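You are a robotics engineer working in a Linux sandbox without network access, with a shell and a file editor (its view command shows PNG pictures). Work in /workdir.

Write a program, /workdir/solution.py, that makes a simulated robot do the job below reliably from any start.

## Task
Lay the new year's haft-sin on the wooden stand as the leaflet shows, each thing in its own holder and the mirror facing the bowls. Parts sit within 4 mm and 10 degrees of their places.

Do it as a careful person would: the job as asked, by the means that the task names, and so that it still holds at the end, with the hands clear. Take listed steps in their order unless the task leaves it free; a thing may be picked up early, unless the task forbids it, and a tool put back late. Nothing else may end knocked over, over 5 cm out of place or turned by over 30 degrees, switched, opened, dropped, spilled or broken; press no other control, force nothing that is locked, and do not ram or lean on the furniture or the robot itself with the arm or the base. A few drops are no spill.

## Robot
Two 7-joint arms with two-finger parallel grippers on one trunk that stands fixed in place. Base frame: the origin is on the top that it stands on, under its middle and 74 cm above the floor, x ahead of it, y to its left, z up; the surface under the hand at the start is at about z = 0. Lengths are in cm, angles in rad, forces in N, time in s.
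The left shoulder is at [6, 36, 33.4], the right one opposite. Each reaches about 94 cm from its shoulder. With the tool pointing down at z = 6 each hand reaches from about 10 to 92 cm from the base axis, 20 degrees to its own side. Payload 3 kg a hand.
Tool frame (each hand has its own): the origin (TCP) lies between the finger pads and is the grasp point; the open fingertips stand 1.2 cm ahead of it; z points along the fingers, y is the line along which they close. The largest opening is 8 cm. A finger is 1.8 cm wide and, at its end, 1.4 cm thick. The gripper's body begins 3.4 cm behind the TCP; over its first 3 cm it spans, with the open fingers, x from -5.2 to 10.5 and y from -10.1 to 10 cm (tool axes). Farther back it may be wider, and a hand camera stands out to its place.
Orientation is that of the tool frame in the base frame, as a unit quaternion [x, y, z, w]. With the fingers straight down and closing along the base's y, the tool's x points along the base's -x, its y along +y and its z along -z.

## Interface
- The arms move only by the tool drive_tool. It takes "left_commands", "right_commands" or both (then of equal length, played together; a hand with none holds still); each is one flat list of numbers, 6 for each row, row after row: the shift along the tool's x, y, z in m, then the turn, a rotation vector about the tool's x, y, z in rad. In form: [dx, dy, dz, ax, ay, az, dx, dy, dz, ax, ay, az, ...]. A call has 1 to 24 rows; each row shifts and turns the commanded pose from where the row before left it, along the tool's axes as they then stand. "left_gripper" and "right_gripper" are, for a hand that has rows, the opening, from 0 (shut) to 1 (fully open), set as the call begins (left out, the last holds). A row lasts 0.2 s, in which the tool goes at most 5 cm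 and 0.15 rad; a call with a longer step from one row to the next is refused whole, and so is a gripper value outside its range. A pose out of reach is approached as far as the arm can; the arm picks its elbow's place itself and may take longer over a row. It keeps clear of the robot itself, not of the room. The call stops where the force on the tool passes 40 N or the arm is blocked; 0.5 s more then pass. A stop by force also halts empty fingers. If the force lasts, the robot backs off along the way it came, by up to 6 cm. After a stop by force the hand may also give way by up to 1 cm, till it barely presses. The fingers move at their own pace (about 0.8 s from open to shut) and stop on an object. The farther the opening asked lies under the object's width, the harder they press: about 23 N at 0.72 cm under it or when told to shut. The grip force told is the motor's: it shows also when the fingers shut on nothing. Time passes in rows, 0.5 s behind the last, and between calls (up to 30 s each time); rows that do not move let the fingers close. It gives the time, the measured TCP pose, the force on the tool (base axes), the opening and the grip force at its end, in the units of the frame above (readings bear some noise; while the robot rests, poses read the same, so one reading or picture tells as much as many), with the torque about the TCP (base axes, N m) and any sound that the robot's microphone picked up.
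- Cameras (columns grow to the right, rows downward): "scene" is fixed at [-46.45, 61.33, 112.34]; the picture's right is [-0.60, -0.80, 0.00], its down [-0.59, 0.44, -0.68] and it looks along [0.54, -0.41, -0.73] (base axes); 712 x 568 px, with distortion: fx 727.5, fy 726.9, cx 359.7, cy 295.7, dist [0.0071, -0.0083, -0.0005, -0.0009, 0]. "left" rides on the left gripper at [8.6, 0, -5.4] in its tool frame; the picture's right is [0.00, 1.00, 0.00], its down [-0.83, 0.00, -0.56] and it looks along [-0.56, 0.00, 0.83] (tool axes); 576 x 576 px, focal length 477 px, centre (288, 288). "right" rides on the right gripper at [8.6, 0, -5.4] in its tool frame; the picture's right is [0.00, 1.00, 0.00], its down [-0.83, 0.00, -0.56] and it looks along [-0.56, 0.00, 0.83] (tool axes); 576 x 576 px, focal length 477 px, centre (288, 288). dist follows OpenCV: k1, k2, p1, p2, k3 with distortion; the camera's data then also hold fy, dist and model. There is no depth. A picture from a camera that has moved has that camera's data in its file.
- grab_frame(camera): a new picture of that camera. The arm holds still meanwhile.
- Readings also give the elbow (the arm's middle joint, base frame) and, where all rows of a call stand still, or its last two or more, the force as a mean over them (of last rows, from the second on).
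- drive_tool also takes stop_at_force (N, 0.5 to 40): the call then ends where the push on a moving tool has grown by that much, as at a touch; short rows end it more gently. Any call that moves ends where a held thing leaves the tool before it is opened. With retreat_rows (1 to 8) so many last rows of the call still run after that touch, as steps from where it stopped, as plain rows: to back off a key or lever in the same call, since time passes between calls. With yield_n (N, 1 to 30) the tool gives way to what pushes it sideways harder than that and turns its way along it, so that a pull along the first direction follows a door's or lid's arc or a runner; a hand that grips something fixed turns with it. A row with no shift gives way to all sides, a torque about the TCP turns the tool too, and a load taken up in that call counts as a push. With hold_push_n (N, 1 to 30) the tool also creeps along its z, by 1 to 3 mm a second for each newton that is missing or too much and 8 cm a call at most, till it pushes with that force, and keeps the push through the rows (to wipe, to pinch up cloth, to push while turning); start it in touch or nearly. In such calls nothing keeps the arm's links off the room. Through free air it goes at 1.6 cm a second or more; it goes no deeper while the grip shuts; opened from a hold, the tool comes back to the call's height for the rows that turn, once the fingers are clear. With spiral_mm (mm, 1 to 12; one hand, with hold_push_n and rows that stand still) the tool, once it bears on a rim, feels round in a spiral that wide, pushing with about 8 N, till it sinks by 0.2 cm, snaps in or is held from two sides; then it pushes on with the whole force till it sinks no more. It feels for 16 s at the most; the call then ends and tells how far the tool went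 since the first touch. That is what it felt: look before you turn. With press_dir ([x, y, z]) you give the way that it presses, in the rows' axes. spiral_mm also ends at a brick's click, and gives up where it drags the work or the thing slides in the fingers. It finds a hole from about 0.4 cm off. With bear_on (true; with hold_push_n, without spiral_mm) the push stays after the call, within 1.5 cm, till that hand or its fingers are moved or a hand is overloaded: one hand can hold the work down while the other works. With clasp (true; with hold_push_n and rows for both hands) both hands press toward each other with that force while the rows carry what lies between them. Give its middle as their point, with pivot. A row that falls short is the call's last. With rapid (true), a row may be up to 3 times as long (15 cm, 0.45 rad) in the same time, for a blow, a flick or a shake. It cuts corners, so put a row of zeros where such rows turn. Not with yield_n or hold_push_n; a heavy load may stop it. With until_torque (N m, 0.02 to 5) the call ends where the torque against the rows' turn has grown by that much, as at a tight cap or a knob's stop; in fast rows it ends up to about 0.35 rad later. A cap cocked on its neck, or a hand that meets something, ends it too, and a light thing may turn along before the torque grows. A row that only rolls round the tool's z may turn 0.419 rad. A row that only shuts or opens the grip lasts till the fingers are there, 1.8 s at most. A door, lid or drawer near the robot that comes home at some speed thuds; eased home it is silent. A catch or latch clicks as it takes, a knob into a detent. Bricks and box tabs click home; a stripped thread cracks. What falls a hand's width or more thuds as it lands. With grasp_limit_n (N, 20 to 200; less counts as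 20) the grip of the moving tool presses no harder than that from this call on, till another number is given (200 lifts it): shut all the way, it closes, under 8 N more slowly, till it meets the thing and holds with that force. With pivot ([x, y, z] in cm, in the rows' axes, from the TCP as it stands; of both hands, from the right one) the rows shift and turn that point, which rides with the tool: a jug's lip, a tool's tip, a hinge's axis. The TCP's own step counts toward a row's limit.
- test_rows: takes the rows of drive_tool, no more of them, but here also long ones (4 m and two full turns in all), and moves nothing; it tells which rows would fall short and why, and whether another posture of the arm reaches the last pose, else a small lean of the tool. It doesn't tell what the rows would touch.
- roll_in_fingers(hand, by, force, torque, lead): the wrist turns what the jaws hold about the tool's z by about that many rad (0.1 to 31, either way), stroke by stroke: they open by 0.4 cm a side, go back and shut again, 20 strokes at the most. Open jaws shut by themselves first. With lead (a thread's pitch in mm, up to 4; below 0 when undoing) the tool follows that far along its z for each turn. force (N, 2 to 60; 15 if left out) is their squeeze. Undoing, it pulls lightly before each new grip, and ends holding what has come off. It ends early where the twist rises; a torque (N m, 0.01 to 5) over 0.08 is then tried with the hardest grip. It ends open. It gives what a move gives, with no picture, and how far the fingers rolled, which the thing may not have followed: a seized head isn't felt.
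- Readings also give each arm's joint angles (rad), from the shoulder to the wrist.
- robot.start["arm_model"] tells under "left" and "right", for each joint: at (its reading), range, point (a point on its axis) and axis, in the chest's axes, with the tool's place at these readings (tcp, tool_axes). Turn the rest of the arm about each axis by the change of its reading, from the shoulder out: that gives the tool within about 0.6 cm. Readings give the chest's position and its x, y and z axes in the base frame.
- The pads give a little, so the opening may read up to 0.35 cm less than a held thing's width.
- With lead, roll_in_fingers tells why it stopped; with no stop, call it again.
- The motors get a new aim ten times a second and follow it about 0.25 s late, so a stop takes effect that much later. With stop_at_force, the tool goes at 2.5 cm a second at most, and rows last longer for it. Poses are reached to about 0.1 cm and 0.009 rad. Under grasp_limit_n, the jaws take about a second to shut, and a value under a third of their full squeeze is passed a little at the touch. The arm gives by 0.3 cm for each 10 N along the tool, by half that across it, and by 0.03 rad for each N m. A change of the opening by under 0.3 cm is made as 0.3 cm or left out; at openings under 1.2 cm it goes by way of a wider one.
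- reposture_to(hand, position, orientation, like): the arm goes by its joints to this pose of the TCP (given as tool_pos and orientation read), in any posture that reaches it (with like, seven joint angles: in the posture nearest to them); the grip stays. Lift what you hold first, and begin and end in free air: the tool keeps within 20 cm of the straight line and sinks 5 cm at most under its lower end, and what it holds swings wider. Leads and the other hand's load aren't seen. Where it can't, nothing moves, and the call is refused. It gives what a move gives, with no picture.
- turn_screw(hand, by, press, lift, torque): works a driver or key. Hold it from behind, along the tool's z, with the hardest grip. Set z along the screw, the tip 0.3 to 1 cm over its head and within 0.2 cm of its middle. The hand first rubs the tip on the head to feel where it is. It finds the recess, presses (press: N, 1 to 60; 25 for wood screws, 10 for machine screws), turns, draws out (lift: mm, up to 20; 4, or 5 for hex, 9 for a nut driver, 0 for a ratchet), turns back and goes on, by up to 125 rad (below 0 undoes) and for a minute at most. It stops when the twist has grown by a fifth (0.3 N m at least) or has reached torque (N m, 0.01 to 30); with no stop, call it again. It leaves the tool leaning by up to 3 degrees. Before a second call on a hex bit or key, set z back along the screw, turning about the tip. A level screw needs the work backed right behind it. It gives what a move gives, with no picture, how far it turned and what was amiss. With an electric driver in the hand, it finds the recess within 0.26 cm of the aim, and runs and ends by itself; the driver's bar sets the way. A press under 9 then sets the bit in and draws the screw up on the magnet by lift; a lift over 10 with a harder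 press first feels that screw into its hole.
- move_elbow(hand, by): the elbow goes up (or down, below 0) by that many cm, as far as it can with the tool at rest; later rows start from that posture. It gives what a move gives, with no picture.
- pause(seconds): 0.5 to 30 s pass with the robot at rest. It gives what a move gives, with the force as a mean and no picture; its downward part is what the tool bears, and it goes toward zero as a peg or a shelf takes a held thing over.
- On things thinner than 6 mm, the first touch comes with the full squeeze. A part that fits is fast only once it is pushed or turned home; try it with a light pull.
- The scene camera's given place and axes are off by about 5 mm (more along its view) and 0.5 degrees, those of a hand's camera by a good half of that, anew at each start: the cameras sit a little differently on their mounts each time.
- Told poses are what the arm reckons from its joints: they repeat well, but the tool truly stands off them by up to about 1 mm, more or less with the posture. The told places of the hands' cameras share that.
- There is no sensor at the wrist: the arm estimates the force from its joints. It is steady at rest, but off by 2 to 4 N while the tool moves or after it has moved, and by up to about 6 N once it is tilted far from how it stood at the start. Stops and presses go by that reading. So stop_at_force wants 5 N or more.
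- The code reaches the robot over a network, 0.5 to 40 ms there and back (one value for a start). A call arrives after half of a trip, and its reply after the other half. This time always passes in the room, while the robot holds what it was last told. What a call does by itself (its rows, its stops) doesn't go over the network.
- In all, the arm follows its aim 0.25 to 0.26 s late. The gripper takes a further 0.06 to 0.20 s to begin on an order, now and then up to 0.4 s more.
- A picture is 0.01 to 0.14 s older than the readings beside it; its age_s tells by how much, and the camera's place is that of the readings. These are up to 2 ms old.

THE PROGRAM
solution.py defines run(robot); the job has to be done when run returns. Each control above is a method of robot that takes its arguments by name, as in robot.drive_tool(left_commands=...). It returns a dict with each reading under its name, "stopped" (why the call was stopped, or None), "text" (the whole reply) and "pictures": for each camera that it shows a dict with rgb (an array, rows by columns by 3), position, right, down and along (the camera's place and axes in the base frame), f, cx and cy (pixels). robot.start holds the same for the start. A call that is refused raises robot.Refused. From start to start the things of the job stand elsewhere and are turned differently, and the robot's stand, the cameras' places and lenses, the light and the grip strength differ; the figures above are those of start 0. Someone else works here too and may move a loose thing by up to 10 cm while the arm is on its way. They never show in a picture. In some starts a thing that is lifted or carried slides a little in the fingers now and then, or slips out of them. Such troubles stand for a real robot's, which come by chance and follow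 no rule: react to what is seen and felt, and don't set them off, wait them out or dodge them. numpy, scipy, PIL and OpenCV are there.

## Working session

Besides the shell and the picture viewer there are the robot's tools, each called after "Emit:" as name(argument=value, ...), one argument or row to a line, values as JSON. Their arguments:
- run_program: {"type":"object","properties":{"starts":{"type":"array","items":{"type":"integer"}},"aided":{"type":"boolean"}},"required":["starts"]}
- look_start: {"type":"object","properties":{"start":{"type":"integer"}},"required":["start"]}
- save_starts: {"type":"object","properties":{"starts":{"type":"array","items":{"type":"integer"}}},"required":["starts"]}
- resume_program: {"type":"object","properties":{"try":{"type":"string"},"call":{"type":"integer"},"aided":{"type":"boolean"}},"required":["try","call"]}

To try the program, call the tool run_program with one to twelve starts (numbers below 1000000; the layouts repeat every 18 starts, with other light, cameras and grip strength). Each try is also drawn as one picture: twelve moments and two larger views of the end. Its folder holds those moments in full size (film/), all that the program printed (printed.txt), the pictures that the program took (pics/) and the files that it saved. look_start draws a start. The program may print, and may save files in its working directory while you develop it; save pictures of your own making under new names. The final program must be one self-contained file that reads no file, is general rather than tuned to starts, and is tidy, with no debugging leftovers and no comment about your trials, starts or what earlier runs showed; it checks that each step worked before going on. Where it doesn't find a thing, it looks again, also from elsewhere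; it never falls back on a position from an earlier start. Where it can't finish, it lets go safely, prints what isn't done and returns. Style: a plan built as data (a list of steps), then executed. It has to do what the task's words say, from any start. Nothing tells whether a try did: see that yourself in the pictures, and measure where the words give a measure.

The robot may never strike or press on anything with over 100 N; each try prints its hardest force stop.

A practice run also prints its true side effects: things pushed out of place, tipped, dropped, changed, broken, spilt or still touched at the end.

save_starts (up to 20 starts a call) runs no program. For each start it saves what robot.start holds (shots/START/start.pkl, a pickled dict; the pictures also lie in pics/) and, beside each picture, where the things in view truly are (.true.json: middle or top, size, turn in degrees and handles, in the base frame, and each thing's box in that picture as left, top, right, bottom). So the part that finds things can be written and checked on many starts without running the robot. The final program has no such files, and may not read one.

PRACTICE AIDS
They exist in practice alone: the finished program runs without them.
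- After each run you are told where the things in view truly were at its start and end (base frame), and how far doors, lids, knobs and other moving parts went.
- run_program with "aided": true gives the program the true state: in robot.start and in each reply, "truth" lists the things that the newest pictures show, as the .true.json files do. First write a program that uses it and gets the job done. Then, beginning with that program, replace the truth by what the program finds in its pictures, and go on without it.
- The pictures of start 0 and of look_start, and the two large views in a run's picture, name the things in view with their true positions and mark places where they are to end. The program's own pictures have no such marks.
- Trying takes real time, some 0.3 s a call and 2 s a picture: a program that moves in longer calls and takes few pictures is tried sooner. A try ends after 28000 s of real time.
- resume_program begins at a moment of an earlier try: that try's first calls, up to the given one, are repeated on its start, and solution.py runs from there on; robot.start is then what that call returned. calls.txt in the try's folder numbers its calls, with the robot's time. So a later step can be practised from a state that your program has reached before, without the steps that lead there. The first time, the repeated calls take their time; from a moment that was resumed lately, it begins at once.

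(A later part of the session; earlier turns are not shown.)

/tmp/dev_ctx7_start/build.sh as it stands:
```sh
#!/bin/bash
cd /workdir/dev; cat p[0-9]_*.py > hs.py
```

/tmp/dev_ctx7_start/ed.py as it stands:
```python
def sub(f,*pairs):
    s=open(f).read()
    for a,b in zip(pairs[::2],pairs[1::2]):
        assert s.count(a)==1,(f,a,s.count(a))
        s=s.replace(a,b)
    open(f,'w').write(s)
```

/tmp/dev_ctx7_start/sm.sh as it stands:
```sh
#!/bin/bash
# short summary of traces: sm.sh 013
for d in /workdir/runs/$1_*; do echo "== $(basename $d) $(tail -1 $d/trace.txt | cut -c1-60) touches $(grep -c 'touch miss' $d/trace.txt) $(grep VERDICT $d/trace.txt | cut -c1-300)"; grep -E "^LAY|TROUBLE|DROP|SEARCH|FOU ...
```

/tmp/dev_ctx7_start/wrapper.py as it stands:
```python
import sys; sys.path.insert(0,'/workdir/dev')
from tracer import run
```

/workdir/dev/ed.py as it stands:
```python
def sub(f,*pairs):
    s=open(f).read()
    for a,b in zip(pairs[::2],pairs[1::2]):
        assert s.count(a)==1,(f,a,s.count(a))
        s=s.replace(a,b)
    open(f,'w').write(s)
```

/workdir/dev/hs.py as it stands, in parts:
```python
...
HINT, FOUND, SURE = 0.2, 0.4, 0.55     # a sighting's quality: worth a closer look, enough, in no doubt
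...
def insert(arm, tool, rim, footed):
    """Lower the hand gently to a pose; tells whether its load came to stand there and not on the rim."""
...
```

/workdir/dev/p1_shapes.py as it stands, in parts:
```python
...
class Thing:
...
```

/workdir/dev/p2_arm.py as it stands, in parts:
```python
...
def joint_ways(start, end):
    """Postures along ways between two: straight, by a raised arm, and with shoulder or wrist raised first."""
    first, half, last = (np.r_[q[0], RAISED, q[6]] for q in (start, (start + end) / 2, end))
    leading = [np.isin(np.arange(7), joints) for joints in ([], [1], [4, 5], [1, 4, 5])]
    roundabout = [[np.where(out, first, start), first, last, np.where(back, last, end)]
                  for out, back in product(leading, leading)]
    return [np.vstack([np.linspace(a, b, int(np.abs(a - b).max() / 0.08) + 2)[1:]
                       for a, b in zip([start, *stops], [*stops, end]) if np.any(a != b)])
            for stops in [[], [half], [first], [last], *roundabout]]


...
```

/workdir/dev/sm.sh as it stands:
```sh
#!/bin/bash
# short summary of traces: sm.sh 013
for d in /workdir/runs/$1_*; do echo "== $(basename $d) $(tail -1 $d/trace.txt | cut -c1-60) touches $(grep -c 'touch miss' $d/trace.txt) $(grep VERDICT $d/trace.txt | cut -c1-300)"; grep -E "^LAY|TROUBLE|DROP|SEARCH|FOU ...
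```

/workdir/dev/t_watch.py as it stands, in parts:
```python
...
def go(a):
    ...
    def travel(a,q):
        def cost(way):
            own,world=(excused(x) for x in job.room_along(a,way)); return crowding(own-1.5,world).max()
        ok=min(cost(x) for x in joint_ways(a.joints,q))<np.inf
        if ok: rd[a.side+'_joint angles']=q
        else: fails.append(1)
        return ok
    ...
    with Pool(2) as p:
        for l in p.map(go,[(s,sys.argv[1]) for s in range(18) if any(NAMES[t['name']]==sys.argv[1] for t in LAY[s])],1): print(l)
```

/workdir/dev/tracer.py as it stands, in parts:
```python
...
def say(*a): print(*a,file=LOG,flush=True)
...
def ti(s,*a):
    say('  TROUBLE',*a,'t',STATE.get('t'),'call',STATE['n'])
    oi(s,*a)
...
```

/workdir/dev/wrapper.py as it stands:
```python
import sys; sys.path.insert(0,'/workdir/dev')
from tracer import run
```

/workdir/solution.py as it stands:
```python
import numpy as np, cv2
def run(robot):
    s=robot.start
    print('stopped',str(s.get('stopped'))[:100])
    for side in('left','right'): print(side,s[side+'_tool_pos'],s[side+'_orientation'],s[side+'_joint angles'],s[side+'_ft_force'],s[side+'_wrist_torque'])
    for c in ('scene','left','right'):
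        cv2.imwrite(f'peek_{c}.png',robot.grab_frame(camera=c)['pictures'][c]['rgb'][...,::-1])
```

```bash
cd /workdir/dev; export OMP_NUM_THREADS=1 OPENBLAS_NUM_THREADS=1; sed -e 's/else: fails.append(1)/else:\n            fails.append(1); W=joint_ways(a.joints,q); Rm=[[excused(x) for x in job.room_along(a,w)] for w in W]; k=int(np.argmax([min(o.min()+.5,w.min()) for o,w in Rm])); o,wd=Rm[k]; print("  ",q,"way",k,"own",o.min().round(1),o.argmin(),"world",wd.min().round(1),wd.argmin(),"of",len(o),"end",np.array(job.room_along(a,q[None])).T,a.chain.forward(q[None])[0][0,:3,3])/' -e 's/for s in range(18)/for s in [4,1]/' -e 's/Pool(2)/Pool(1)/' t_watch.py > t_w3.py; python3 t_w3.py mirror
```

```text
   [ 0.72 -0.37  0.68  2.77 -0.53  0.49  1.58] way 7 own -2.6 40 world 6.0 0 of 60 end [[5.04 6.  ]] [17.98  3.78 22.72]
   [ 1.18 -0.49 -0.03  2.96 -0.95  0.39  1.47] way 2 own 0.5 35 world 6.0 0 of 40 end [[6. 6.]] [20.39 -2.02 22.72]
   [ 1.15 -0.52  0.3   2.68 -0.23  0.84  1.3 ] way 6 own -1.6 41 world 6.0 0 of 59 end [[3.81 6.  ]] [14.77  2.92 31.33]
   [ 0.72 -0.11  0.83  2.57  2.33 -0.52 -1.41] way 2 own -3.1 31 world 5.8 20 of 36 end [[4.53 6.  ]] [20.39 -2.02 22.72]
   [-0.11 -0.64  1.2   2.54 -2.47 -0.48 -3.06] way 0 own -4.2 26 world 3.4 14 of 31 end [[4.13 6.  ]] [20.39 -2.02 22.72]
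   [ 2.27  0.33 -0.96  2.25 -0.38  0.75  1.88] way 0 own -0.5 8 world 6.0 0 of 14 end [[1.92 6.  ]] [24.94 14.36 19.24]
   [ 0.72 -0.37  0.68  2.77 -0.53  0.49  1.58] way 7 own -1.8 40 world 6.0 0 of 60 end [[5.04 6.  ]] [17.98 -3.78 22.72]
   [ 1.18 -0.49 -0.02  2.96 -0.95  0.39  1.47] way 2 own 0.5 35 world 6.0 0 of 40 end [[6. 6.]] [20.39  2.02 22.72]
   [ 1.15 -0.52  0.3   2.68 -0.23  0.84  1.3 ] way 6 own -1.2 41 world 6.0 0 of 59 end [[3.83 6.  ]] [14.77 -2.92 31.33]
   [ 1.37  0.05 -0.08  2.45 -0.86  0.68  1.98] way 7 own -3.5 51 world 6.0 0 of 60 end [[2.13 6.  ]] [ 24.37 -10.    19.24]
   [ 0.88 -0.07  0.58  2.47 -0.7   0.8   1.98] way 7 own -1.8 45 world 6.0 0 of 59 end [[2.22 6.  ]] [ 17.16 -10.    22.72]
   [ 0.72 -0.11  0.84  2.56  2.33 -0.52 -1.41] way 2 own -2.6 31 world 5.8 20 of 36 end [[4.56 6.  ]] [20.39  2.02 22.72]
   [-0.11 -0.64  1.2   2.54 -2.47 -0.48 -3.06] way 2 own -4.1 32 world 6.0 0 of 37 end [[5.33 6.  ]] [20.39  2.02 22.72]
   [ 1.23 -0.49 -0.08  2.83 -0.46  0.57  0.99] way 6 own -0.0 45 world 6.0 0 of 65 end [[2.94 6.  ]] [23.13  0.44 26.65]
   [ 2.27  0.33 -0.96  2.25 -0.38  0.75  1.88] way 0 own -0.2 8 world 6.0 0 of 14 end [[1.92 6.  ]] [ 24.94 -14.36  19.24]
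4 left yaw -90 (az 120 el 37 d 47) (az -150 el 28 d 31) fails 6 6s
1 right yaw 90 (az -120 el 37 d 47) (az 135 el 38 d 39) fails 9 7s
```

```bash
cd /workdir/dev; export OMP_NUM_THREADS=1 OPENBLAS_NUM_THREADS=1; python3 - <<'E'
import sys; sys.path.insert(0,'/workdir/dev')
from ed import sub
sub('p2_arm.py','''    """Postures along ways between two: straight, by a raised arm, and with shoulder or wrist raised first."""
''','''    """Postures along ways between two: straight, by a raised arm, and with some joints ahead of the rest."""
''','''                  for out, back in product(leading, leading)]
''','''                  for out, back in product(leading, leading)]
    for lift in np.outer([0, -0.2, -0.45], leading[1]):
        roundabout += [[np.r_[start[0], end[1:]] + lift, end + lift], [start + lift, np.r_[end[0], start[1:]] + lift]]
''')
E
./build.sh; python3 t_watch.py mirror
```

```text
0 left yaw -90 (az 120 el 28 d 39) (az 75 el 28 d 31) fails 1 2s
1 right yaw 90 (az -120 el 28 d 39) (az -75 el 28 d 31) fails 1 2s
2 left yaw -90 (az 120 el 28 d 39) (az 75 el 28 d 31) fails 1 2s
3 left yaw -90 (az 120 el 28 d 39) (az -120 el 57 d 47) fails 0 2s
4 left yaw -90 (az 120 el 28 d 39) (az 75 el 28 d 31) fails 1 2s
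5 right yaw 90 (az -105 el 37 d 47) (az 135 el 38 d 39) fails 3 3s
6 left yaw -90 (az 120 el 28 d 39) (az 75 el 28 d 31) fails 1 2s
7 left yaw -90 (az 105 el 37 d 47) (az -150 el 28 d 31) fails 3 3s
8 right yaw 90 (az -105 el 28 d 39) (az 135 el 38 d 39) fails 1 2s
9 left yaw -90 (az 120 el 28 d 39) (az 75 el 28 d 31) fails 1 2s
10 left yaw -90 (az -150 el 28 d 31) (az 120 el 47 d 47) fails 5 4s
11 left yaw -90 (az -150 el 28 d 31) (az -120 el 57 d 47) fails 5 4s
12 left yaw -90 (az 105 el 37 d 47) (az -150 el 28 d 31) fails 3 4s
13 left yaw -90 (az 120 el 28 d 39) (az 75 el 28 d 31) fails 1 2s
14 left yaw -90 (az 105 el 37 d 47) (az -120 el 57 d 47) fails 3 3s
15 right yaw 90 (az -120 el 28 d 39) (az -75 el 28 d 31) fails 1 2s
16 right yaw 90 (az -105 el 37 d 47) (az 135 el 38 d 39) fails 3 3s
17 left yaw -90 (az -150 el 28 d 31) (az 120 el 47 d 47) fails 4 4s
```

```bash
cd /workdir; cp dev/wrapper.py solution.py
```

```text
(no output)
```

Emit:
run_program(
  starts=[35,46,47,38,39,41],
  aided=true,
)

```text
start 35: the program ran to its end; ended at 810 s after 514 calls; force stops 0; side effects: none; picture: runs/030_start35/film.png
truly, at the start (base frame, cm): sumac bowl middle [17.9, -56.9, 2.3], turned 54.0 degrees; samanu bowl middle [29.2, 19.1, 2.0], turned -112.0 degrees; coin bowl middle [26.3, -53.6, 2.0], turned -179.0 degrees; oleaster bowl middle [27.2, 31.7, 2.4], turned 77.0 degrees; vinegar bowl middle [22.9, -40.3, 1.8], turned 148.0 degrees; garlic bowl middle [16.0, -23.3, 2.9], turned 83.0 degrees; wheatgrass bowl middle [11.2, 7.0, 4.4], turned 28.0 degrees; small apple middle [37.6, 41.5, 2.6], turned 119.0 degrees; brass mirror middle [52.5, 13.8, 9.1], turned -96.0 degrees; red taper candle middle [50.1, 20.6, 6.3],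 turned -96.0 degrees; blue wooden egg middle [50.1, -23.0, 2.7], turned -8.0 degrees; red taper candle middle [48.9, 7.7, 6.3], turned -96.0 degrees; yellow wooden egg middle [44.6, -54.0, 2.7], turned -165.0 degrees; leaflet middle [64.7, -36.9, 13.3], turned -91.0 degrees; candle holder middle [50.7, 14.0, 1.4], turned -96.0 degrees; egg rest middle [43.0, -41.5, 1.0], turned -90.0 degrees
truly, at the end (base frame, cm): oleaster bowl middle [26.8, -17.9, 4.2], turned -114.0 degrees; vinegar bowl middle [27.5, -25.9, 3.6], turned 125.0 degrees; wheatgrass bowl middle [34.3, -10.0, 6.2], turned 149.0 degrees; small apple middle [34.6, -18.5, 4.4], turned -29.0 degrees; brass mirror middle [41.2, -10.0, 10.1], turned -90.0 degrees; yellow wooden egg middle [35.0, -26.6, 4.5], turned -125.0 degrees

start 46: the program ran to its end; ended at 868 s after 546 calls; force stops 0; side effects: none; picture: runs/030_start46/film.png
truly, at the start (base frame, cm): sumac bowl middle [16.6, -23.4, 2.3], turned -80.0 degrees; samanu bowl middle [21.6, 35.2, 2.0], turned 59.0 degrees; coin bowl middle [40.7, -59.5, 2.0], turned 96.0 degrees; oleaster bowl middle [32.9, 43.5, 2.4], turned -33.0 degrees; vinegar bowl middle [12.9, -6.9, 1.8], turned -101.0 degrees; garlic bowl middle [31.9, -56.2, 2.9], turned 3.0 degrees; wheatgrass bowl middle [22.0, 21.1, 4.4], turned 6.0 degrees; small apple middle [35.9, 29.4, 2.6], turned 115.0 degrees; brass mirror middle [54.3, 20.9, 9.1], turned -73.0 degrees; red taper candle middle [49.6, 26.3, 6.3], turned -73.0 degrees; blue wooden egg middle [49.1, -10.2, 2.7], turned 2.0 degrees; red taper candle middle [53.4, 13.9, 6.3], turned -73.0 degrees; yellow wooden egg middle [24.7, -41.4, 2.7], turned -8.0 degrees; candle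 holder middle [52.6, 20.4, 1.4], turned -73.0 degrees; wooden stand middle [33.2, -10.0, 2.1], turned -90.0 degrees; leaflet middle [65.6, -40.6, 13.3], turned -87.0 degrees
truly, at the end (base frame, cm): sumac bowl middle [27.5, 6.1, 4.1], turned -88.0 degrees; samanu bowl middle [26.8, -2.0, 3.8], turned -81.0 degrees; coin bowl middle [26.5, -9.9, 3.8], turned 56.0 degrees; oleaster bowl middle [26.7, -18.0, 4.2], turned 75.0 degrees; vinegar bowl middle [27.5, -26.1, 3.6], turned -21.0 degrees; garlic bowl middle [34.4, -1.4, 4.7], turned -150.0 degrees; wheatgrass bowl middle [34.2, -10.0, 6.2], turned 166.0 degrees; small apple middle [34.5, -18.3, 4.4], turned 106.0 degrees; brass mirror middle [41.2, -10.1, 10.1], turned -90.0 degrees; red taper candle middle [40.8, -21.5, 7.3], turned -133.0 degrees; blue wooden egg middle [35.0, 6.5, 4.5], turned 27.0 degrees; red taper candle middle [40.8, 1.5, 7.3], turned -92.0 degrees; yellow wooden egg middle [34.9, -26.4, 4.5], turned -48.0 degrees

start 47: the program ran to its end; ended at 1175 s after 755 calls; force stops 0; side effects: none; picture: runs/030_start47/film.png
truly, at the start (base frame, cm): sumac bowl middle [14.0, -19.7, 2.3], turned -90.0 degrees; samanu bowl middle [13.5, 6.5, 2.0], turned -18.0 degrees; coin bowl middle [22.8, -48.3, 2.0], turned -1.0 degrees; oleaster bowl middle [15.9, -6.1, 2.4], turned 30.0 degrees; vinegar bowl middle [36.7, -65.5, 1.8], turned 129.0 degrees; wheatgrass bowl middle [28.5, 7.6, 4.4], turned 47.0 degrees; small apple middle [30.3, 19.2, 2.6], turned -143.0 degrees; brass mirror middle [49.1, 11.3, 9.1], turned -84.0 degrees; red taper candle middle [45.4, 17.4, 6.3], turned -84.0 degrees; blue wooden egg middle [49.6, -57.7, 2.7], turned -33.0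 degrees; red taper candle middle [46.8, 4.5, 6.3], turned -84.0 degrees; yellow wooden egg middle [48.2, -25.7, 2.7], turned -61.0 degrees; leaflet middle [65.1, -39.0, 13.3], turned -90.0 degrees; candle holder middle [47.3, 11.1, 1.4], turned -84.0 degrees; egg rest middle [43.0, -51.5, 1.0], turned -90.0 degrees; wooden stand middle [33.2, -20.0, 2.1], turned -90.0 degrees
truly, at the end (base frame, cm): sumac bowl middle [27.6, -4.1, 4.1], turned -177.0 degrees; samanu bowl middle [26.8, -12.0, 3.8], turned -85.0 degrees; coin bowl middle [26.4, -19.9, 3.8], turned -143.0 degrees; oleaster bowl middle [26.8, -28.0, 4.2], turned 51.0 degrees; vinegar bowl middle [27.5, -35.9, 3.6], turned 149.0 degrees; garlic bowl middle [34.4, -11.5, 4.7], turned 135.0 degrees; wheatgrass bowl middle [34.2, -20.0, 6.2], turned -173.0 degrees; small apple middle [34.4, -28.5, 4.4], turned 132.0 degrees; brass mirror middle [41.2, -20.0, 10.1], turned -90.0 degrees; red taper candle middle [40.8, -31.5, 7.3], turned -122.0 degrees; blue wooden egg middle [35.0, -3.4, 4.5], turned -66.0 degrees; red taper candle middle [40.8, -8.5, 7.3], turned -95.0 degrees; yellow wooden egg middle [34.9, -36.5, 4.5], turned -144.0 degrees

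start 38: the program ran to its end; ended at 1524 s after 880 calls; force stops 0; side effects: none; picture: runs/030_start38/film.png
truly, at the start (base frame, cm): sumac bowl middle [10.4, -13.2, 2.3], turned 91.0 degrees; samanu bowl middle [50.0, 27.9, 2.0], turned -50.0 degrees; coin bowl middle [44.0, -37.0, 2.0], turned 57.0 degrees; oleaster bowl middle [22.8, 40.2, 2.4], turned -146.0 degrees; vinegar bowl middle [31.2, -36.3, 1.8], turned 39.0 degrees; garlic bowl middle [6.5, -22.9, 2.9], turned 175.0 degrees; wheatgrass bowl middle [52.4, 9.4, 4.4], turned -26.0 degrees; small apple middle [25.3, 54.8, 2.6], turned 14.0 degrees; brass mirror middle [46.1, 44.8, 9.1], turned -89.0 degrees; red taper candle middle [42.9, 51.2, 6.3], turned -89.0 degrees; blue wooden egg middle [28.2, -17.2, 2.7], turned -30.0 degrees; red taper candle middle [43.2, 38.2, 6.3], turned -89.0 degrees; leaflet middle [65.3, -25.4, 13.3], turned -86.0 degrees; candle holder middle [44.3, 44.7, 1.4], turned -89.0 degrees
truly, at the end (base frame, cm): sumac bowl middle [27.5, 26.0, 4.1], turned 51.0 degrees; samanu bowl middle [26.9, 18.0, 3.8], turned -35.0 degrees; coin bowl middle [26.4, 10.1, 3.8], turned 161.0 degrees; oleaster bowl middle [26.7, 2.0, 4.2], turned 61.0 degrees; vinegar bowl middle [27.4, -6.0, 3.6], turned 107.0 degrees; garlic bowl middle [34.6, 18.5, 4.7], turned -177.0 degrees; wheatgrass bowl middle [34.2, 10.1, 6.2], turned 117.0 degrees; small apple middle [34.4, 1.4, 4.4], turned -170.0 degrees; brass mirror middle [41.2, 9.9, 10.1], turned -90.0 degrees; red taper candle middle [40.8, -1.5, 7.3], turned 151.0 degrees; blue wooden egg middle [35.1, 26.6, 4.5], turned 38.0 degrees; red taper candle middle [40.8, 21.5, 7.3], turned -113.0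 degrees; yellow wooden egg middle [34.9, -6.5, 4.5], turned 146.0 degrees

start 39: the program ran to its end; ended at 951 s after 592 calls; force stops 0; side effects: none; picture: runs/030_start39/film.png
truly, at the start (base frame, cm): sumac bowl middle [19.3, -23.6, 2.3], turned -63.0 degrees; samanu bowl middle [55.6, 26.2, 2.0], turned 176.0 degrees; coin bowl middle [13.4, 3.5, 2.0], turned -150.0 degrees; oleaster bowl middle [43.3, 71.7, 2.4], turned 78.0 degrees; garlic bowl middle [41.8, -24.0, 2.9], turned 132.0 degrees; wheatgrass bowl middle [67.6, 48.1, 4.4], turned -144.0 degrees; small apple middle [14.7, 47.6, 2.6], turned -109.0 degrees; brass mirror middle [42.2, 52.5, 9.1], turned -105.0 degrees; red taper candle middle [41.0, 59.6, 6.3], turned -105.0 degrees; blue wooden egg middle [23.1, -6.9, 2.7], turned -33.0 degrees; red taper candle middle [37.7, 47.0, 6.3], turned -105.0 degrees; yellow wooden egg middle [49.0, -8.6, 2.7], turned 70.0 degrees; candle holder middle [40.5, 53.0, 1.4], turned -105.0 degrees; leaflet middle [65.1, -8.1, 13.3], turned -86.0 degrees; egg rest middle [43.0, -11.5, 1.0], turned -90.0 degrees; wooden stand middle [33.2, 20.0, 2.1], turned -90.0 degrees
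truly, at the end (base frame, cm): sumac bowl middle [27.5, 36.1, 4.1], turned -47.0 degrees; samanu bowl middle [26.7, 28.0, 3.8], turned -136.0 degrees; coin bowl middle [26.5, 19.9, 3.8], turned -161.0 degrees; oleaster bowl middle [26.8, 12.1, 4.2], turned 173.0 degrees; vinegar bowl middle [27.6, 4.0, 3.6], turned 45.0 degrees; garlic bowl middle [34.4, 28.6, 4.7], turned -132.0 degrees; wheatgrass bowl middle [34.2, 19.9, 6.2], turned -62.0 degrees; small apple middle [34.5, 11.5, 4.4], turned -73.0 degrees; brass mirror middle [41.2, 20.0, 10.1], turned -90.0 degrees; red taper candle middle [40.8, 8.5, 7.3], turned 155.0 degrees; blue wooden egg middle [34.9, 36.6, 4.5], turned 44.0 degrees; red taper candle middle [40.8, 31.5, 7.3], turned -128.0 degrees; yellow wooden egg middle [35.1, 3.6, 4.5], turned 118.0 degrees

start 41: the program ran to its end; ended at 807 s after 503 calls; force stops 0; side effects: none; picture: runs/030_start41/film.png
truly, at the start (base frame, cm): sumac bowl middle [10.1, -8.9, 2.3], turned -145.0 degrees; samanu bowl middle [36.7, 24.8, 2.0], turned 44.0 degrees; coin bowl middle [30.4, -45.9, 2.0], turned 70.0 degrees; oleaster bowl middle [13.5, 19.2, 2.4], turned 95.0 degrees; vinegar bowl middle [8.7, -20.7, 1.8], turned -32.0 degrees; garlic bowl middle [35.1, -34.9, 2.9], turned 173.0 degrees; small apple middle [35.1, 38.7, 2.6], turned -112.0 degrees; brass mirror middle [51.6, 27.9, 9.1], turned -123.0 degrees; red taper candle middle [52.6, 34.9, 6.3], turned -123.0 degrees; blue wooden egg middle [48.7, -52.7, 2.7], turned -124.0 degrees; red taper candle middle [45.6, 24.0, 6.3], turned -123.0 degrees; yellow wooden egg middle [52.6, -10.7, 2.7], turned -152.0 degrees; candle holder middle [50.1, 28.8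, 1.4], turned -123.0 degrees; leaflet middle [65.6, -39.1, 13.3], turned -90.0 degrees; wooden stand middle [33.2, -5.0, 2.1], turned -90.0 degrees; egg rest middle [43.0, -36.5, 1.0], turned -90.0 degrees
truly, at the end (base frame, cm): sumac bowl middle [27.6, 11.0, 4.1], turned -173.0 degrees; samanu bowl middle [26.9, 2.9, 3.8], turned 28.0 degrees; coin bowl middle [26.5, -5.1, 3.8], turned -94.0 degrees; oleaster bowl middle [26.8, -13.1, 4.2], turned 155.0 degrees; vinegar bowl middle [27.6, -21.1, 3.6], turned -104.0 degrees; garlic bowl middle [34.6, 3.4, 4.7], turned -64.0 degrees; wheatgrass bowl middle [34.2, -5.1, 6.2], turned 102.0 degrees; small apple middle [34.5, -13.5, 4.4], turned 119.0 degrees; brass mirror middle [41.2, -5.0, 10.1], turned -90.0 degrees; red taper candle middle [40.8, -16.5, 7.3], turned 176.0 degrees; blue wooden egg middle [34.9, 11.5, 4.6], turned -31.0 degrees; red taper candle middle [40.8, 6.5, 7.3], turned -151.0 degrees; yellow wooden egg middle [35.0, -21.5, 4.5], turned 169.0 degrees
```

```bash
cd /workdir; dev/sm.sh 030 150 22 | grep -v "it sank"
```

```text
== 030_start35 END t 809.6 cpu 80 views 82 MB 446 touches 13 VERDICT ok [33.2, -10.0, 2.1]
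LAY mirror slot t 127.1 call 85
   NO TRAVEL right [-1.35  0.   -0.15  1.9   0.    1.4  -0.75] [ 0.74 -1.55  1.15  2.97  0.74  1.31  0.95]
   NO TRAVEL right [-1.35  0.   -0.15  1.9   0.    1.4  -0.75] [ 0.93 -1.12  0.54  2.92  0.17  1.15  1.16]
   NO TRAVEL right [-1.35  0.   -0.15  1.9   0.    1.4  -0.75] [ 0.3  -0.59  0.99  2.89 -0.07  0.55  1.55]
LAY samanu second front ring t 519.0 call 338
== 030_start38 END t 1523.5 cpu 269 views 138 MB 414 touches 14 VERDICT ok [33.2, 10.0, 2.1]
LAY mirror slot t 98.8 call 76
   NO TRAVEL right [-1.31  0.   -0.19  1.9   0.    1.41 -0.75] [ 0.77 -0.39  0.63  2.77 -0.51  0.52  1.55]
   NO TRAVEL right [ 0.88 -0.53  0.53  2.72 -0.34  0.68  1.36] [ 1.39 -0.24 -0.82  2.89 -0.98 -0.08  0.5 ]
   NO TRAVEL right [ 0.88 -0.53  0.53  2.72 -0.34  0.68  1.36] [ 0.9  -0.21  0.18  2.82  1.34  0.02 -1.29]
   NO TRAVEL right [ 0.88 -0.53  0.53  2.72 -0.34  0.68  1.36] [ 0.64  0.2  -0.    1.63  0.    1.31 -1.98]
   NO TRAVEL right [ 0.88 -0.53  0.53  2.72 -0.34  0.68  1.36] [ 0.48  0.14 -0.    1.79  0.17  1.27 -1.93]
   NO TRAVEL right [ 0.88 -0.53  0.53  2.72 -0.34  0.68  1.36] [ 0.45  0.04  0.01  2.18  0.42  0.99 -1.88]
   NO TRAVEL right [ 0.88 -0.53  0.53  2.72 -0.34  0.68  1.36] [ 0.52  0.18 -0.03  2.22  0.7   0.89 -2.09]
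LAY wheatgrass back middle ring t 246.1 call 177
  TROUBLE the wheatgrass has slipped in the fingers or out of them t 266.9 call 191
LAY wheatgrass back middle ring t 301.2 call 214
LAY garlic back left ring t 415.5 call 279
   test_rows: left hand would fall short: row 2, 3, 4 (row 2: the arm would meet the robot's body; short by 1.2 cm and 0.0 rad; another posture of the
  MAKE WAY
LAY garlic back left ring t 484.1 call 309
LAY yellow egg right cup t 562.7 call 357
  TROUBLE the yellow egg is not under the hand t 574.0 call 365
LAY inspect t 574.0 call 365
  SEARCH ('yellow egg',) [ 33.02 -25.24   2.  ]
  FOUND [ 36.17 -16.35   1.94] tilt 99 az -98 q1.00 a0.84 err [-0.03  0.05  0.92] truetilt 99 v 66
== 030_start39 END t 950.9 cpu 97 views 92 MB 426 touches 13 VERDICT ok [33.2, 20.0, 2.1]
LAY wheatgrass back middle ring t 235.6 call 165
  TROUBLE the wheatgrass has slipped in the fingers or out of them t 257.2 call 179
LAY wheatgrass back middle ring t 315.0 call 213
LAY apple back right ring t 385.8 call 249
   test_rows: left hand would fall short: row 6, 7, 8, 9, 10, 11, 12, 13 (row 6: the arm would meet the robot's body; short by 2.1 cm and 0.157 rad; a
  MAKE WAY
LAY coins third front ring t 822.9 call 519
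== 030_start41 END t 806.8 cpu 87 views 80 MB 486 touches 13 VERDICT ok [33.2, -5.0, 2.1]
LAY mirror slot t 102.8 call 74
   NO TRAVEL right [-1.33 -0.   -0.17  1.9  -0.    1.4  -0.75] [ 0.74 -0.76  0.8   2.97  0.    0.66  1.41]
   NO TRAVEL right [-1.33 -0.   -0.17  1.9  -0.    1.4  -0.75] [ 0.56 -0.48  0.64  2.95 -0.49  0.43  1.61]
   NO TRAVEL right [-1.33 -0.   -0.17  1.9  -0.    1.4  -0.75] [ 1.04 -0.84  0.44  2.81 -0.02  1.04  1.36]
   NO TRAVEL right [-1.33 -0.   -0.17  1.9  -0.    1.4  -0.75] [ 1.82 -1.22 -0.34  2.98 -0.68  1.36  1.57]
   NO TRAVEL right [-1.33 -0.   -0.17  1.9  -0.    1.4  -0.75] [ 1.86 -1.15 -0.71  2.98 -1.04  1.27  1.59]
LAY apple back right ring t 300.8 call 198
  TROUBLE the left arm refused a move: it found no way there; nothing moved t 307.8 call 202
LAY coins third front ring t 712.5 call 454
== 030_start46 END t 868.1 cpu 102 views 90 MB 449 touches 13 VERDICT ok [33.2, -10.0, 2.1]
LAY mirror slot t 119.4 call 82
   NO TRAVEL right [-1.31  0.   -0.19  1.9  -0.    1.4  -0.75] [ 0.75 -1.55  1.16  2.97  0.74  1.31  0.96]
   NO TRAVEL right [-1.31  0.   -0.19  1.9  -0.    1.4  -0.75] [ 0.96 -1.11  0.52  2.92  0.14  1.15  1.19]
   NO TRAVEL right [-1.31  0.   -0.19  1.9  -0.    1.4  -0.75] [ 0.3  -0.59  1.    2.9  -0.07  0.55  1.54]
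   NO TRAVEL right [-1.31  0.   -0.19  1.9  -0.    1.4  -0.75] [ 1.17 -1.19 -0.07  2.89 -0.2   1.34  0.92]
LAY samanu second front ring t 491.4 call 331
  TROUBLE the samanu is not under the hand t 512.2 call 344
LAY inspect t 512.2 call 344
  SEARCH ('samanu',) [21.62 35.16  2.  ]
  FOUND [21.05 30.09  1.95] tilt 0 az 0 q1.00 a0.79 err [-0.05 -0.01  0.  ] truetilt 0 v 65
== 030_start47 END t 1174.8 cpu 131 views 103 MB 449 touches 13 VERDICT ok [33.2, -20.0, 2.1]
LAY mirror slot t 129.0 call 89
   NO TRAVEL right [-1.26 -0.   -0.24  1.9   0.    1.4  -0.75] [ 0.82 -1.32  1.    2.98  0.45  1.26  1.35]
   NO TRAVEL right [-1.26 -0.   -0.24  1.9   0.    1.4  -0.75] [ 0.78 -1.24  0.62  2.93  0.26  1.29  1.24]
   NO TRAVEL right [-1.26 -0.   -0.24  1.9   0.    1.4  -0.75] [ 2.57 -0.78 -0.92  2.64 -0.9   1.6  -3.58]
   NO TRAVEL right [-1.26 -0.   -0.24  1.9   0.    1.4  -0.75] [ 0.48 -0.97  0.81  2.72  0.31  1.22  1.44]
LAY candle left socket t 182.3 call 121
  TROUBLE the candle has slipped in the fingers or out of them t 199.3 call 135
LAY apple back right ring t 417.1 call 267
  MAKE WAY
LAY blue egg left cup t 601.9 call 376
   DROP at [49.7, -57.73, 10.58]
  TROUBLE the right hand did not arrive: stopped in row 6 (right hand): the held thing left the tool; the commanded pose is now the measured one t 621
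LAY inspect t 623.9 call 392
  SEARCH ('blue egg',) [ 49.69 -57.73   2.  ]
  FOUND [ 49.7  -57.83   2.71] tilt 0 az 0 q0.78 a0.54 err [-0.   -0.03  0.  ] truetilt 0 v 67
LAY sumac first front ring t 784.4 call 483
  TROUBLE the left arm refused a move: it found no way there; nothing moved t 789.6 call 487
  TROUBLE the left arm refused a move: it found no way there; nothing moved t 791.4 call 489
  TROUBLE the left arm refused a move: it found no way there; nothing moved t 792.2 call 491
  TROUBLE the left arm refused a move: it found no way there; nothing moved t 794.0 call 493
   NO TRAVEL left [ 1.31 -0.45  0.03  2.    0.01  1.59 -0.33] [ 1.35  0.08  0.08  2.05 -0.01  1.01 -0.31]
  TROUBLE the left arm refused a move: it found no way there; nothing moved t 795.5 call 495
```

```bash
cd /workdir/runs; grep -A8 "LAY wheatgrass back middle ring t 246" 030_start38/trace.txt | cut -c1-200; grep -A6 "LAY wheatgrass back middle ring t 235" 030_start39/trace.txt | cut -c1-200;  grep -A6 "LAY candle left socket t 182" 030_start47/trace.txt | cut -c1-200; grep -A60 "LAY yellow egg right cup t 562" 030_start38/trace.txt | grep -v -E "sits|stand a" | cut -c1-200; ../dev/sm.sh 030 150 50 | awk '/start38/,/start39/' | tail -n +22;  ../dev/sm.sh 030 150 50 | awk '/start47/,0' | tail -n +24 | grep -v refused
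```

```text
LAY wheatgrass back middle ring t 246.1 call 177
  route wheatgrass ('left', array([ 52.31,   9.84,  23.68,  80.  , -58.  ]), array([  33.77,    9.77,   23.68, -140.  ,  -58.  ]), np.float64(7.3), 3.2, 0.0) cpu 28
   v[33] pick wheatgrass q0.97 a0.72 change [-0.05  0.08  0.    0.    0.    0.  ] tilt 0.0 err [-0.04  0.12  0.  ] truetilt 0
  held [-2.69  0.    2.2 ] gap 5.45
  TROUBLE the wheatgrass has slipped in the fingers or out of them t 266.9 call 191
LAY inspect t 278.1 call 198
   v34 stand a0.84 [0.02 0.02 0.  ]
   v34 stand a0.84 [0.01 0.01 0.  ]
   v[34, 35, 36, 37] sits mirror q0.93 a0.67 change [-0.02 -0.08  0.   -0.21 -0.26  0.  ] tilt 0.3 err [-0.12  0.06  0.  ] truetilt 0
LAY wheatgrass back middle ring t 235.6 call 165
  route wheatgrass ('left', array([ 67.51,  48.48,  21.3 , 140.  , -58.  ]), array([  33.78,   19.79,   21.3 , -140.  ,  -58.  ]), np.float64(7.6), 3.2, 0.0) cpu 23
   v[29] pick wheatgrass q0.99 a0.67 change [0.04 0.03 0.   0.   0.   0.  ] tilt 0.0 err [-0.02  0.01  0.  ] truetilt 0
  held [-2.73  0.    2.19] gap 5.42
  TROUBLE the wheatgrass has slipped in the fingers or out of them t 257.2 call 179
LAY inspect t 269.4 call 186
   v30 stand a0.81 [0.02 0.01 0.  ]
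LAY candle left socket t 182.3 call 121
  route candle ('left', array([ 46.94,   4.32,  14.  , -20.  ,   0.  ]), array([ 40.84,  -8.61,  14.  , -40.  ,   0.  ]), np.float64(2.3), 8.0, 0.0) cpu 19
   v[24] pick candle q1.00 a0.77 change [ 0.02  0.05  0.    0.06 -0.05  0.  ] tilt 0.2 err [ 0.1  -0.08 -0.  ] truetilt 0
  held [ 0.   -0.    7.95] gap 1.8
  TROUBLE the candle has slipped in the fingers or out of them t 199.3 call 135
LAY inspect t 213.3 call 143
   v25 stand a0.88 [0.01 0.12 0.  ]
LAY yellow egg right cup t 562.7 call 357
  route yellow egg ('left', array([  32.86,  -25.23,    9.05, -100.  ,    0.  ]), array([  34.88,   -6.46,    9.05, -100.  ,    0.  ]), np.float64(3.1), 2.6, 0.0) cpu 67
   v[57] pick yellow egg q0.00 a0.00 change [0. 0. 0. 0. 0. 0.] tilt 0.0 err [-3.18 -8.84  1.1 ] truetilt 99
  TROUBLE the yellow egg is not under the hand t 574.0 call 365
LAY inspect t 574.0 call 365
  SEARCH ('yellow egg',) [ 33.02 -25.24   2.  ]
  FOUND [ 36.17 -16.35   1.94] tilt 99 az -98 q1.00 a0.84 err [-0.03  0.05  0.92] truetilt 99 v 66
LAY yellow egg right cup t 640.1 call 404
  MAKE WAY
  route yellow egg ('left', array([ 36.24, -16.35,  17.6 , -86.31, -41.  ]), array([  56.91,    8.48,   17.6 , -100.  ,   36.  ]), np.float64(24.0), 2.4, np.float64(0.1)) cpu 112
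   v[68] pick yellow egg q1.00 a0.75 change [ 0.02 -0.07  0.    0.   -0.21 -0.21] tilt 98.4 err [-0.03  0.02  0.92] truetilt 99
  held [2.01 0.   1.83] gap 4.15
LAY yellow egg right cup t 717.0 call 428
  SEARCH ('yellow egg',) [56.83  8.04  2.  ]
  FOUND [56.43  7.94  2.57] tilt 35 az -140 q0.93 a0.65 err [-0.07  0.04  1.36] truetilt 34 v 73
  MAKE WAY
  route yellow egg ('right', array([ 56.63,   8.11,  20.56,  40.32, -11.  ]), array([ 12.31,  12.11,  20.56,  20.  , -46.17]), np.float64(7.0), 2.4, np.float64(0.0)) cpu 132
   v[75] pick yellow egg q1.00 a0.81 change [ 0.   -0.03 -0.   -0.   -0.28  1.88] tilt 34.8 err [-0.09  0.06  1.35] truetilt 34
  held [-1.72 -0.    2.16] gap 4.18
LAY yellow egg right cup t 814.2 call 476
  SEARCH ('yellow egg',) [11.98 11.99  2.  ]
  FOUND [11.9  12.1   2.71] tilt 0 az 0 q0.98 a0.69 err [0. 0. 0.] truetilt 0 v 80
  route yellow egg ('right', array([ 11.99,  12.13,  11.86,  20.  , -12.  ]), array([ 34.89,  -6.37,  11.86,  84.  , -12.  ]), np.float64(5.8), 2.6, 0.0) cpu 147
   v[82] pick yellow egg q1.00 a0.78 change [-0.01  0.    0.    0.    0.   -0.  ] tilt 0.0 err [-0.01  0.04  0.  ] truetilt 0
  held [-0.52  0.    3.02] gap 4.12
   v[83] sight_in_hand yellow egg q0.84 a0.87 change [ 0.04 -0.02 -0.    0.    1.08 -0.  ] tilt 0.9 err [-0.07  0.08  0.1 ] truetilt 1
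   touch miss [0.01 0.02 0.05] gap 4.12 seated
LAY blue egg left cup t 900.3 call 527
  route blue egg ('left', array([ 28.24, -17.28,  12.39, -60.  , -12.  ]), array([ 35.01,  26.55,  12.39,   8.  , -12.  ]), np.float64(7.4), 2.6, 0.0) cpu 151
   v[86] pick blue egg q0.80 a0.56 change [ 0.07 -0.16  0.    0.    0.    0.  ] tilt 0.0 err [0.01 0.05 0.  ] truetilt 0
  held [-0.52 -0.    2.99] gap 4.06
   v[87] sight_in_hand blue egg q0.81 a0.93 change [-0.03 -0.    0.   -0.    1.7  -0.  ] tilt 1.8 err [-0.01  0.02  0.02] truetilt 0
   touch miss [0.01 0.02 0.07] gap 4.06 seated
LAY samanu second front ring t 951.5 call 558
  route samanu ('right', array([ 49.98,  28.05,  18.01, 160.  ,   0.  ]), array([ 26.71,  18.05,  18.01, 176.  ,   0.  ]), np.float64(3.5), 3.4, 0.0) cpu 154
   v[90] pick samanu q0.96 a0.67 change [-0.01 -0.01  0.    0.    0.    0.  ] tilt 0.0 err [-0.05  0.08  0.  ] truetilt 0
  held [0.01 0.   3.32] gap 5.42
   v[91] sight_in_hand samanu q0.37 a0.46 change [ 0.05 -0.05  0.    0.    0.08  0.  ] tilt 0.7 err [-0.16  0.08 -0.01] truetilt 0
   touch miss [-0.06  0.01 -0.01] gap 5.42 seated
LAY sumac first front ring t 998.8 call 588
  route sumac ('left', array([ 10.34, -13.38,  10.94,   0.  , -24.  ]), array([ 27.42,  26.05,  10.94, -40.  , -24.  ]), np.float64(8.4), 3.4, 0.0) cpu 160
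  SEARCH ('yellow egg',) [ 33.02 -25.24   2.  ]
  FOUND [ 36.17 -16.35   1.94] tilt 99 az -98 q1.00 a0.84 err [-0.03  0.05  0.92] truetilt 99 v 66
LAY yellow egg right cup t 640.1 call 404
  MAKE WAY
LAY yellow egg right cup t 717.0 call 428
  SEARCH ('yellow egg',) [56.83  8.04  2.  ]
  FOUND [56.43  7.94  2.57] tilt 35 az -140 q0.93 a0.65 err [-0.07  0.04  1.36] truetilt 34 v 73
  MAKE WAY
LAY yellow egg right cup t 814.2 call 476
  SEARCH ('yellow egg',) [11.98 11.99  2.  ]
  FOUND [11.9  12.1   2.71] tilt 0 az 0 q0.98 a0.69 err [0. 0. 0.] truetilt 0 v 80
LAY vinegar fifth front ring t 1051.3 call 620
   DROP at [31.16, -36.18, 9.38]
  TROUBLE the left hand did not arrive: stopped in row 5 (left hand): the held thing left the tool; the commanded pose is now the measured one t 1072.
LAY inspect t 1075.0 call 637
  SEARCH ('vinegar',) [ 31.16 -36.2    2.  ]
  FOUND [ 29.07 -28.59   1.71] tilt 178 az -130 q0.95 a0.67  v 107
LAY vinegar fifth front ring t 1134.8 call 678
  MAKE WAY
LAY vinegar fifth front ring t 1215.5 call 704
  SEARCH ('vinegar',) [57.31  7.25  2.  ]
  FOUND [56.82  8.45  2.14] tilt 59 az -90 q0.97 a0.68 err [-0.08  0.05  1.87] truetilt 60 v 114
  MAKE WAY
LAY vinegar fifth front ring t 1304.8 call 748
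  SEARCH ('vinegar',) [ 11.89 -15.     2.  ]
  FOUND [ 12.1  -15.09   1.82] tilt 0 az 0 q1.00 a0.81 err [0.   0.01 0.  ] truetilt 0 v 121
== 030_start39 END t 950.9 cpu 97 views 92 MB 426 touches 13 VERDICT ok [33.2, 20.0, 2.1]
   NO TRAVEL left [ 1.3  -0.45  0.04  2.    0.02  1.6  -0.33] [ 1.35  0.08  0.08  2.05 -0.01  1.01 -0.31]
   NO TRAVEL left [ 1.29 -0.46  0.04  2.    0.02  1.59 -0.33] [ 1.35  0.08  0.08  2.05 -0.01  1.01 -0.31]
   NO TRAVEL left [ 1.28 -0.46  0.05  2.    0.02  1.59 -0.33] [ 1.35  0.08  0.08  2.05 -0.01  1.01 -0.31]
   NO TRAVEL left [ 1.31 -0.45 -0.04  2.   -0.01  1.6  -0.99] [ 1.27  0.08  0.16  2.05 -0.02  1.01 -1.01]
   NO TRAVEL left [ 1.24 -0.45  0.02  2.    0.01  1.6  -1.01] [ 1.27  0.08  0.16  2.05 -0.02  1.01 -1.01]
  MAKE WAY
```

```bash
cd /workdir/dev; python3 - <<'E'
import sys; sys.path.insert(0,'/workdir/dev')
from ed import sub
sub('tracer.py',"    say('  TROUBLE',*a,'t',STATE.get('t'),'call',STATE['n'])","    say('  TROUBLE',*a,'t',STATE.get('t'),'call',STATE['n'],*([x.gap for x in STATE['job'].arms] if 'fingers' in a[0] else []))")
E
cat > sm.sh <<'E'
#!/bin/bash
# short summary of traces: sm.sh 013
for d in /workdir/runs/$1_*; do echo "== $(basename $d) $(tail -1 $d/trace.txt | cut -c1-60) touches $(grep -c 'touch miss' $d/trace.txt) refused $(grep -c refused $d/trace.txt) notravel $(grep -c 'NO TRAVEL' $d/trace.txt) spirals $(grep -c 'it sank' $d/trace.txt) $(grep VERDICT $d/trace.txt | cut -c1-300)"; grep -E "^LAY|TROUBLE|DROP|FOUND|MAKE|sits False|watch False|Error|stopped|NOT SEATED" $d/trace.txt | grep -v -E "refused|it sank|LAY inspect|held thing left" | awk '/^LAY/{l=$0;next}{if(l!=""){print l;l=""};print}' | cut -c1-${2:-130} | head -${3:-25}; done
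E
```

```text
(no output)
```

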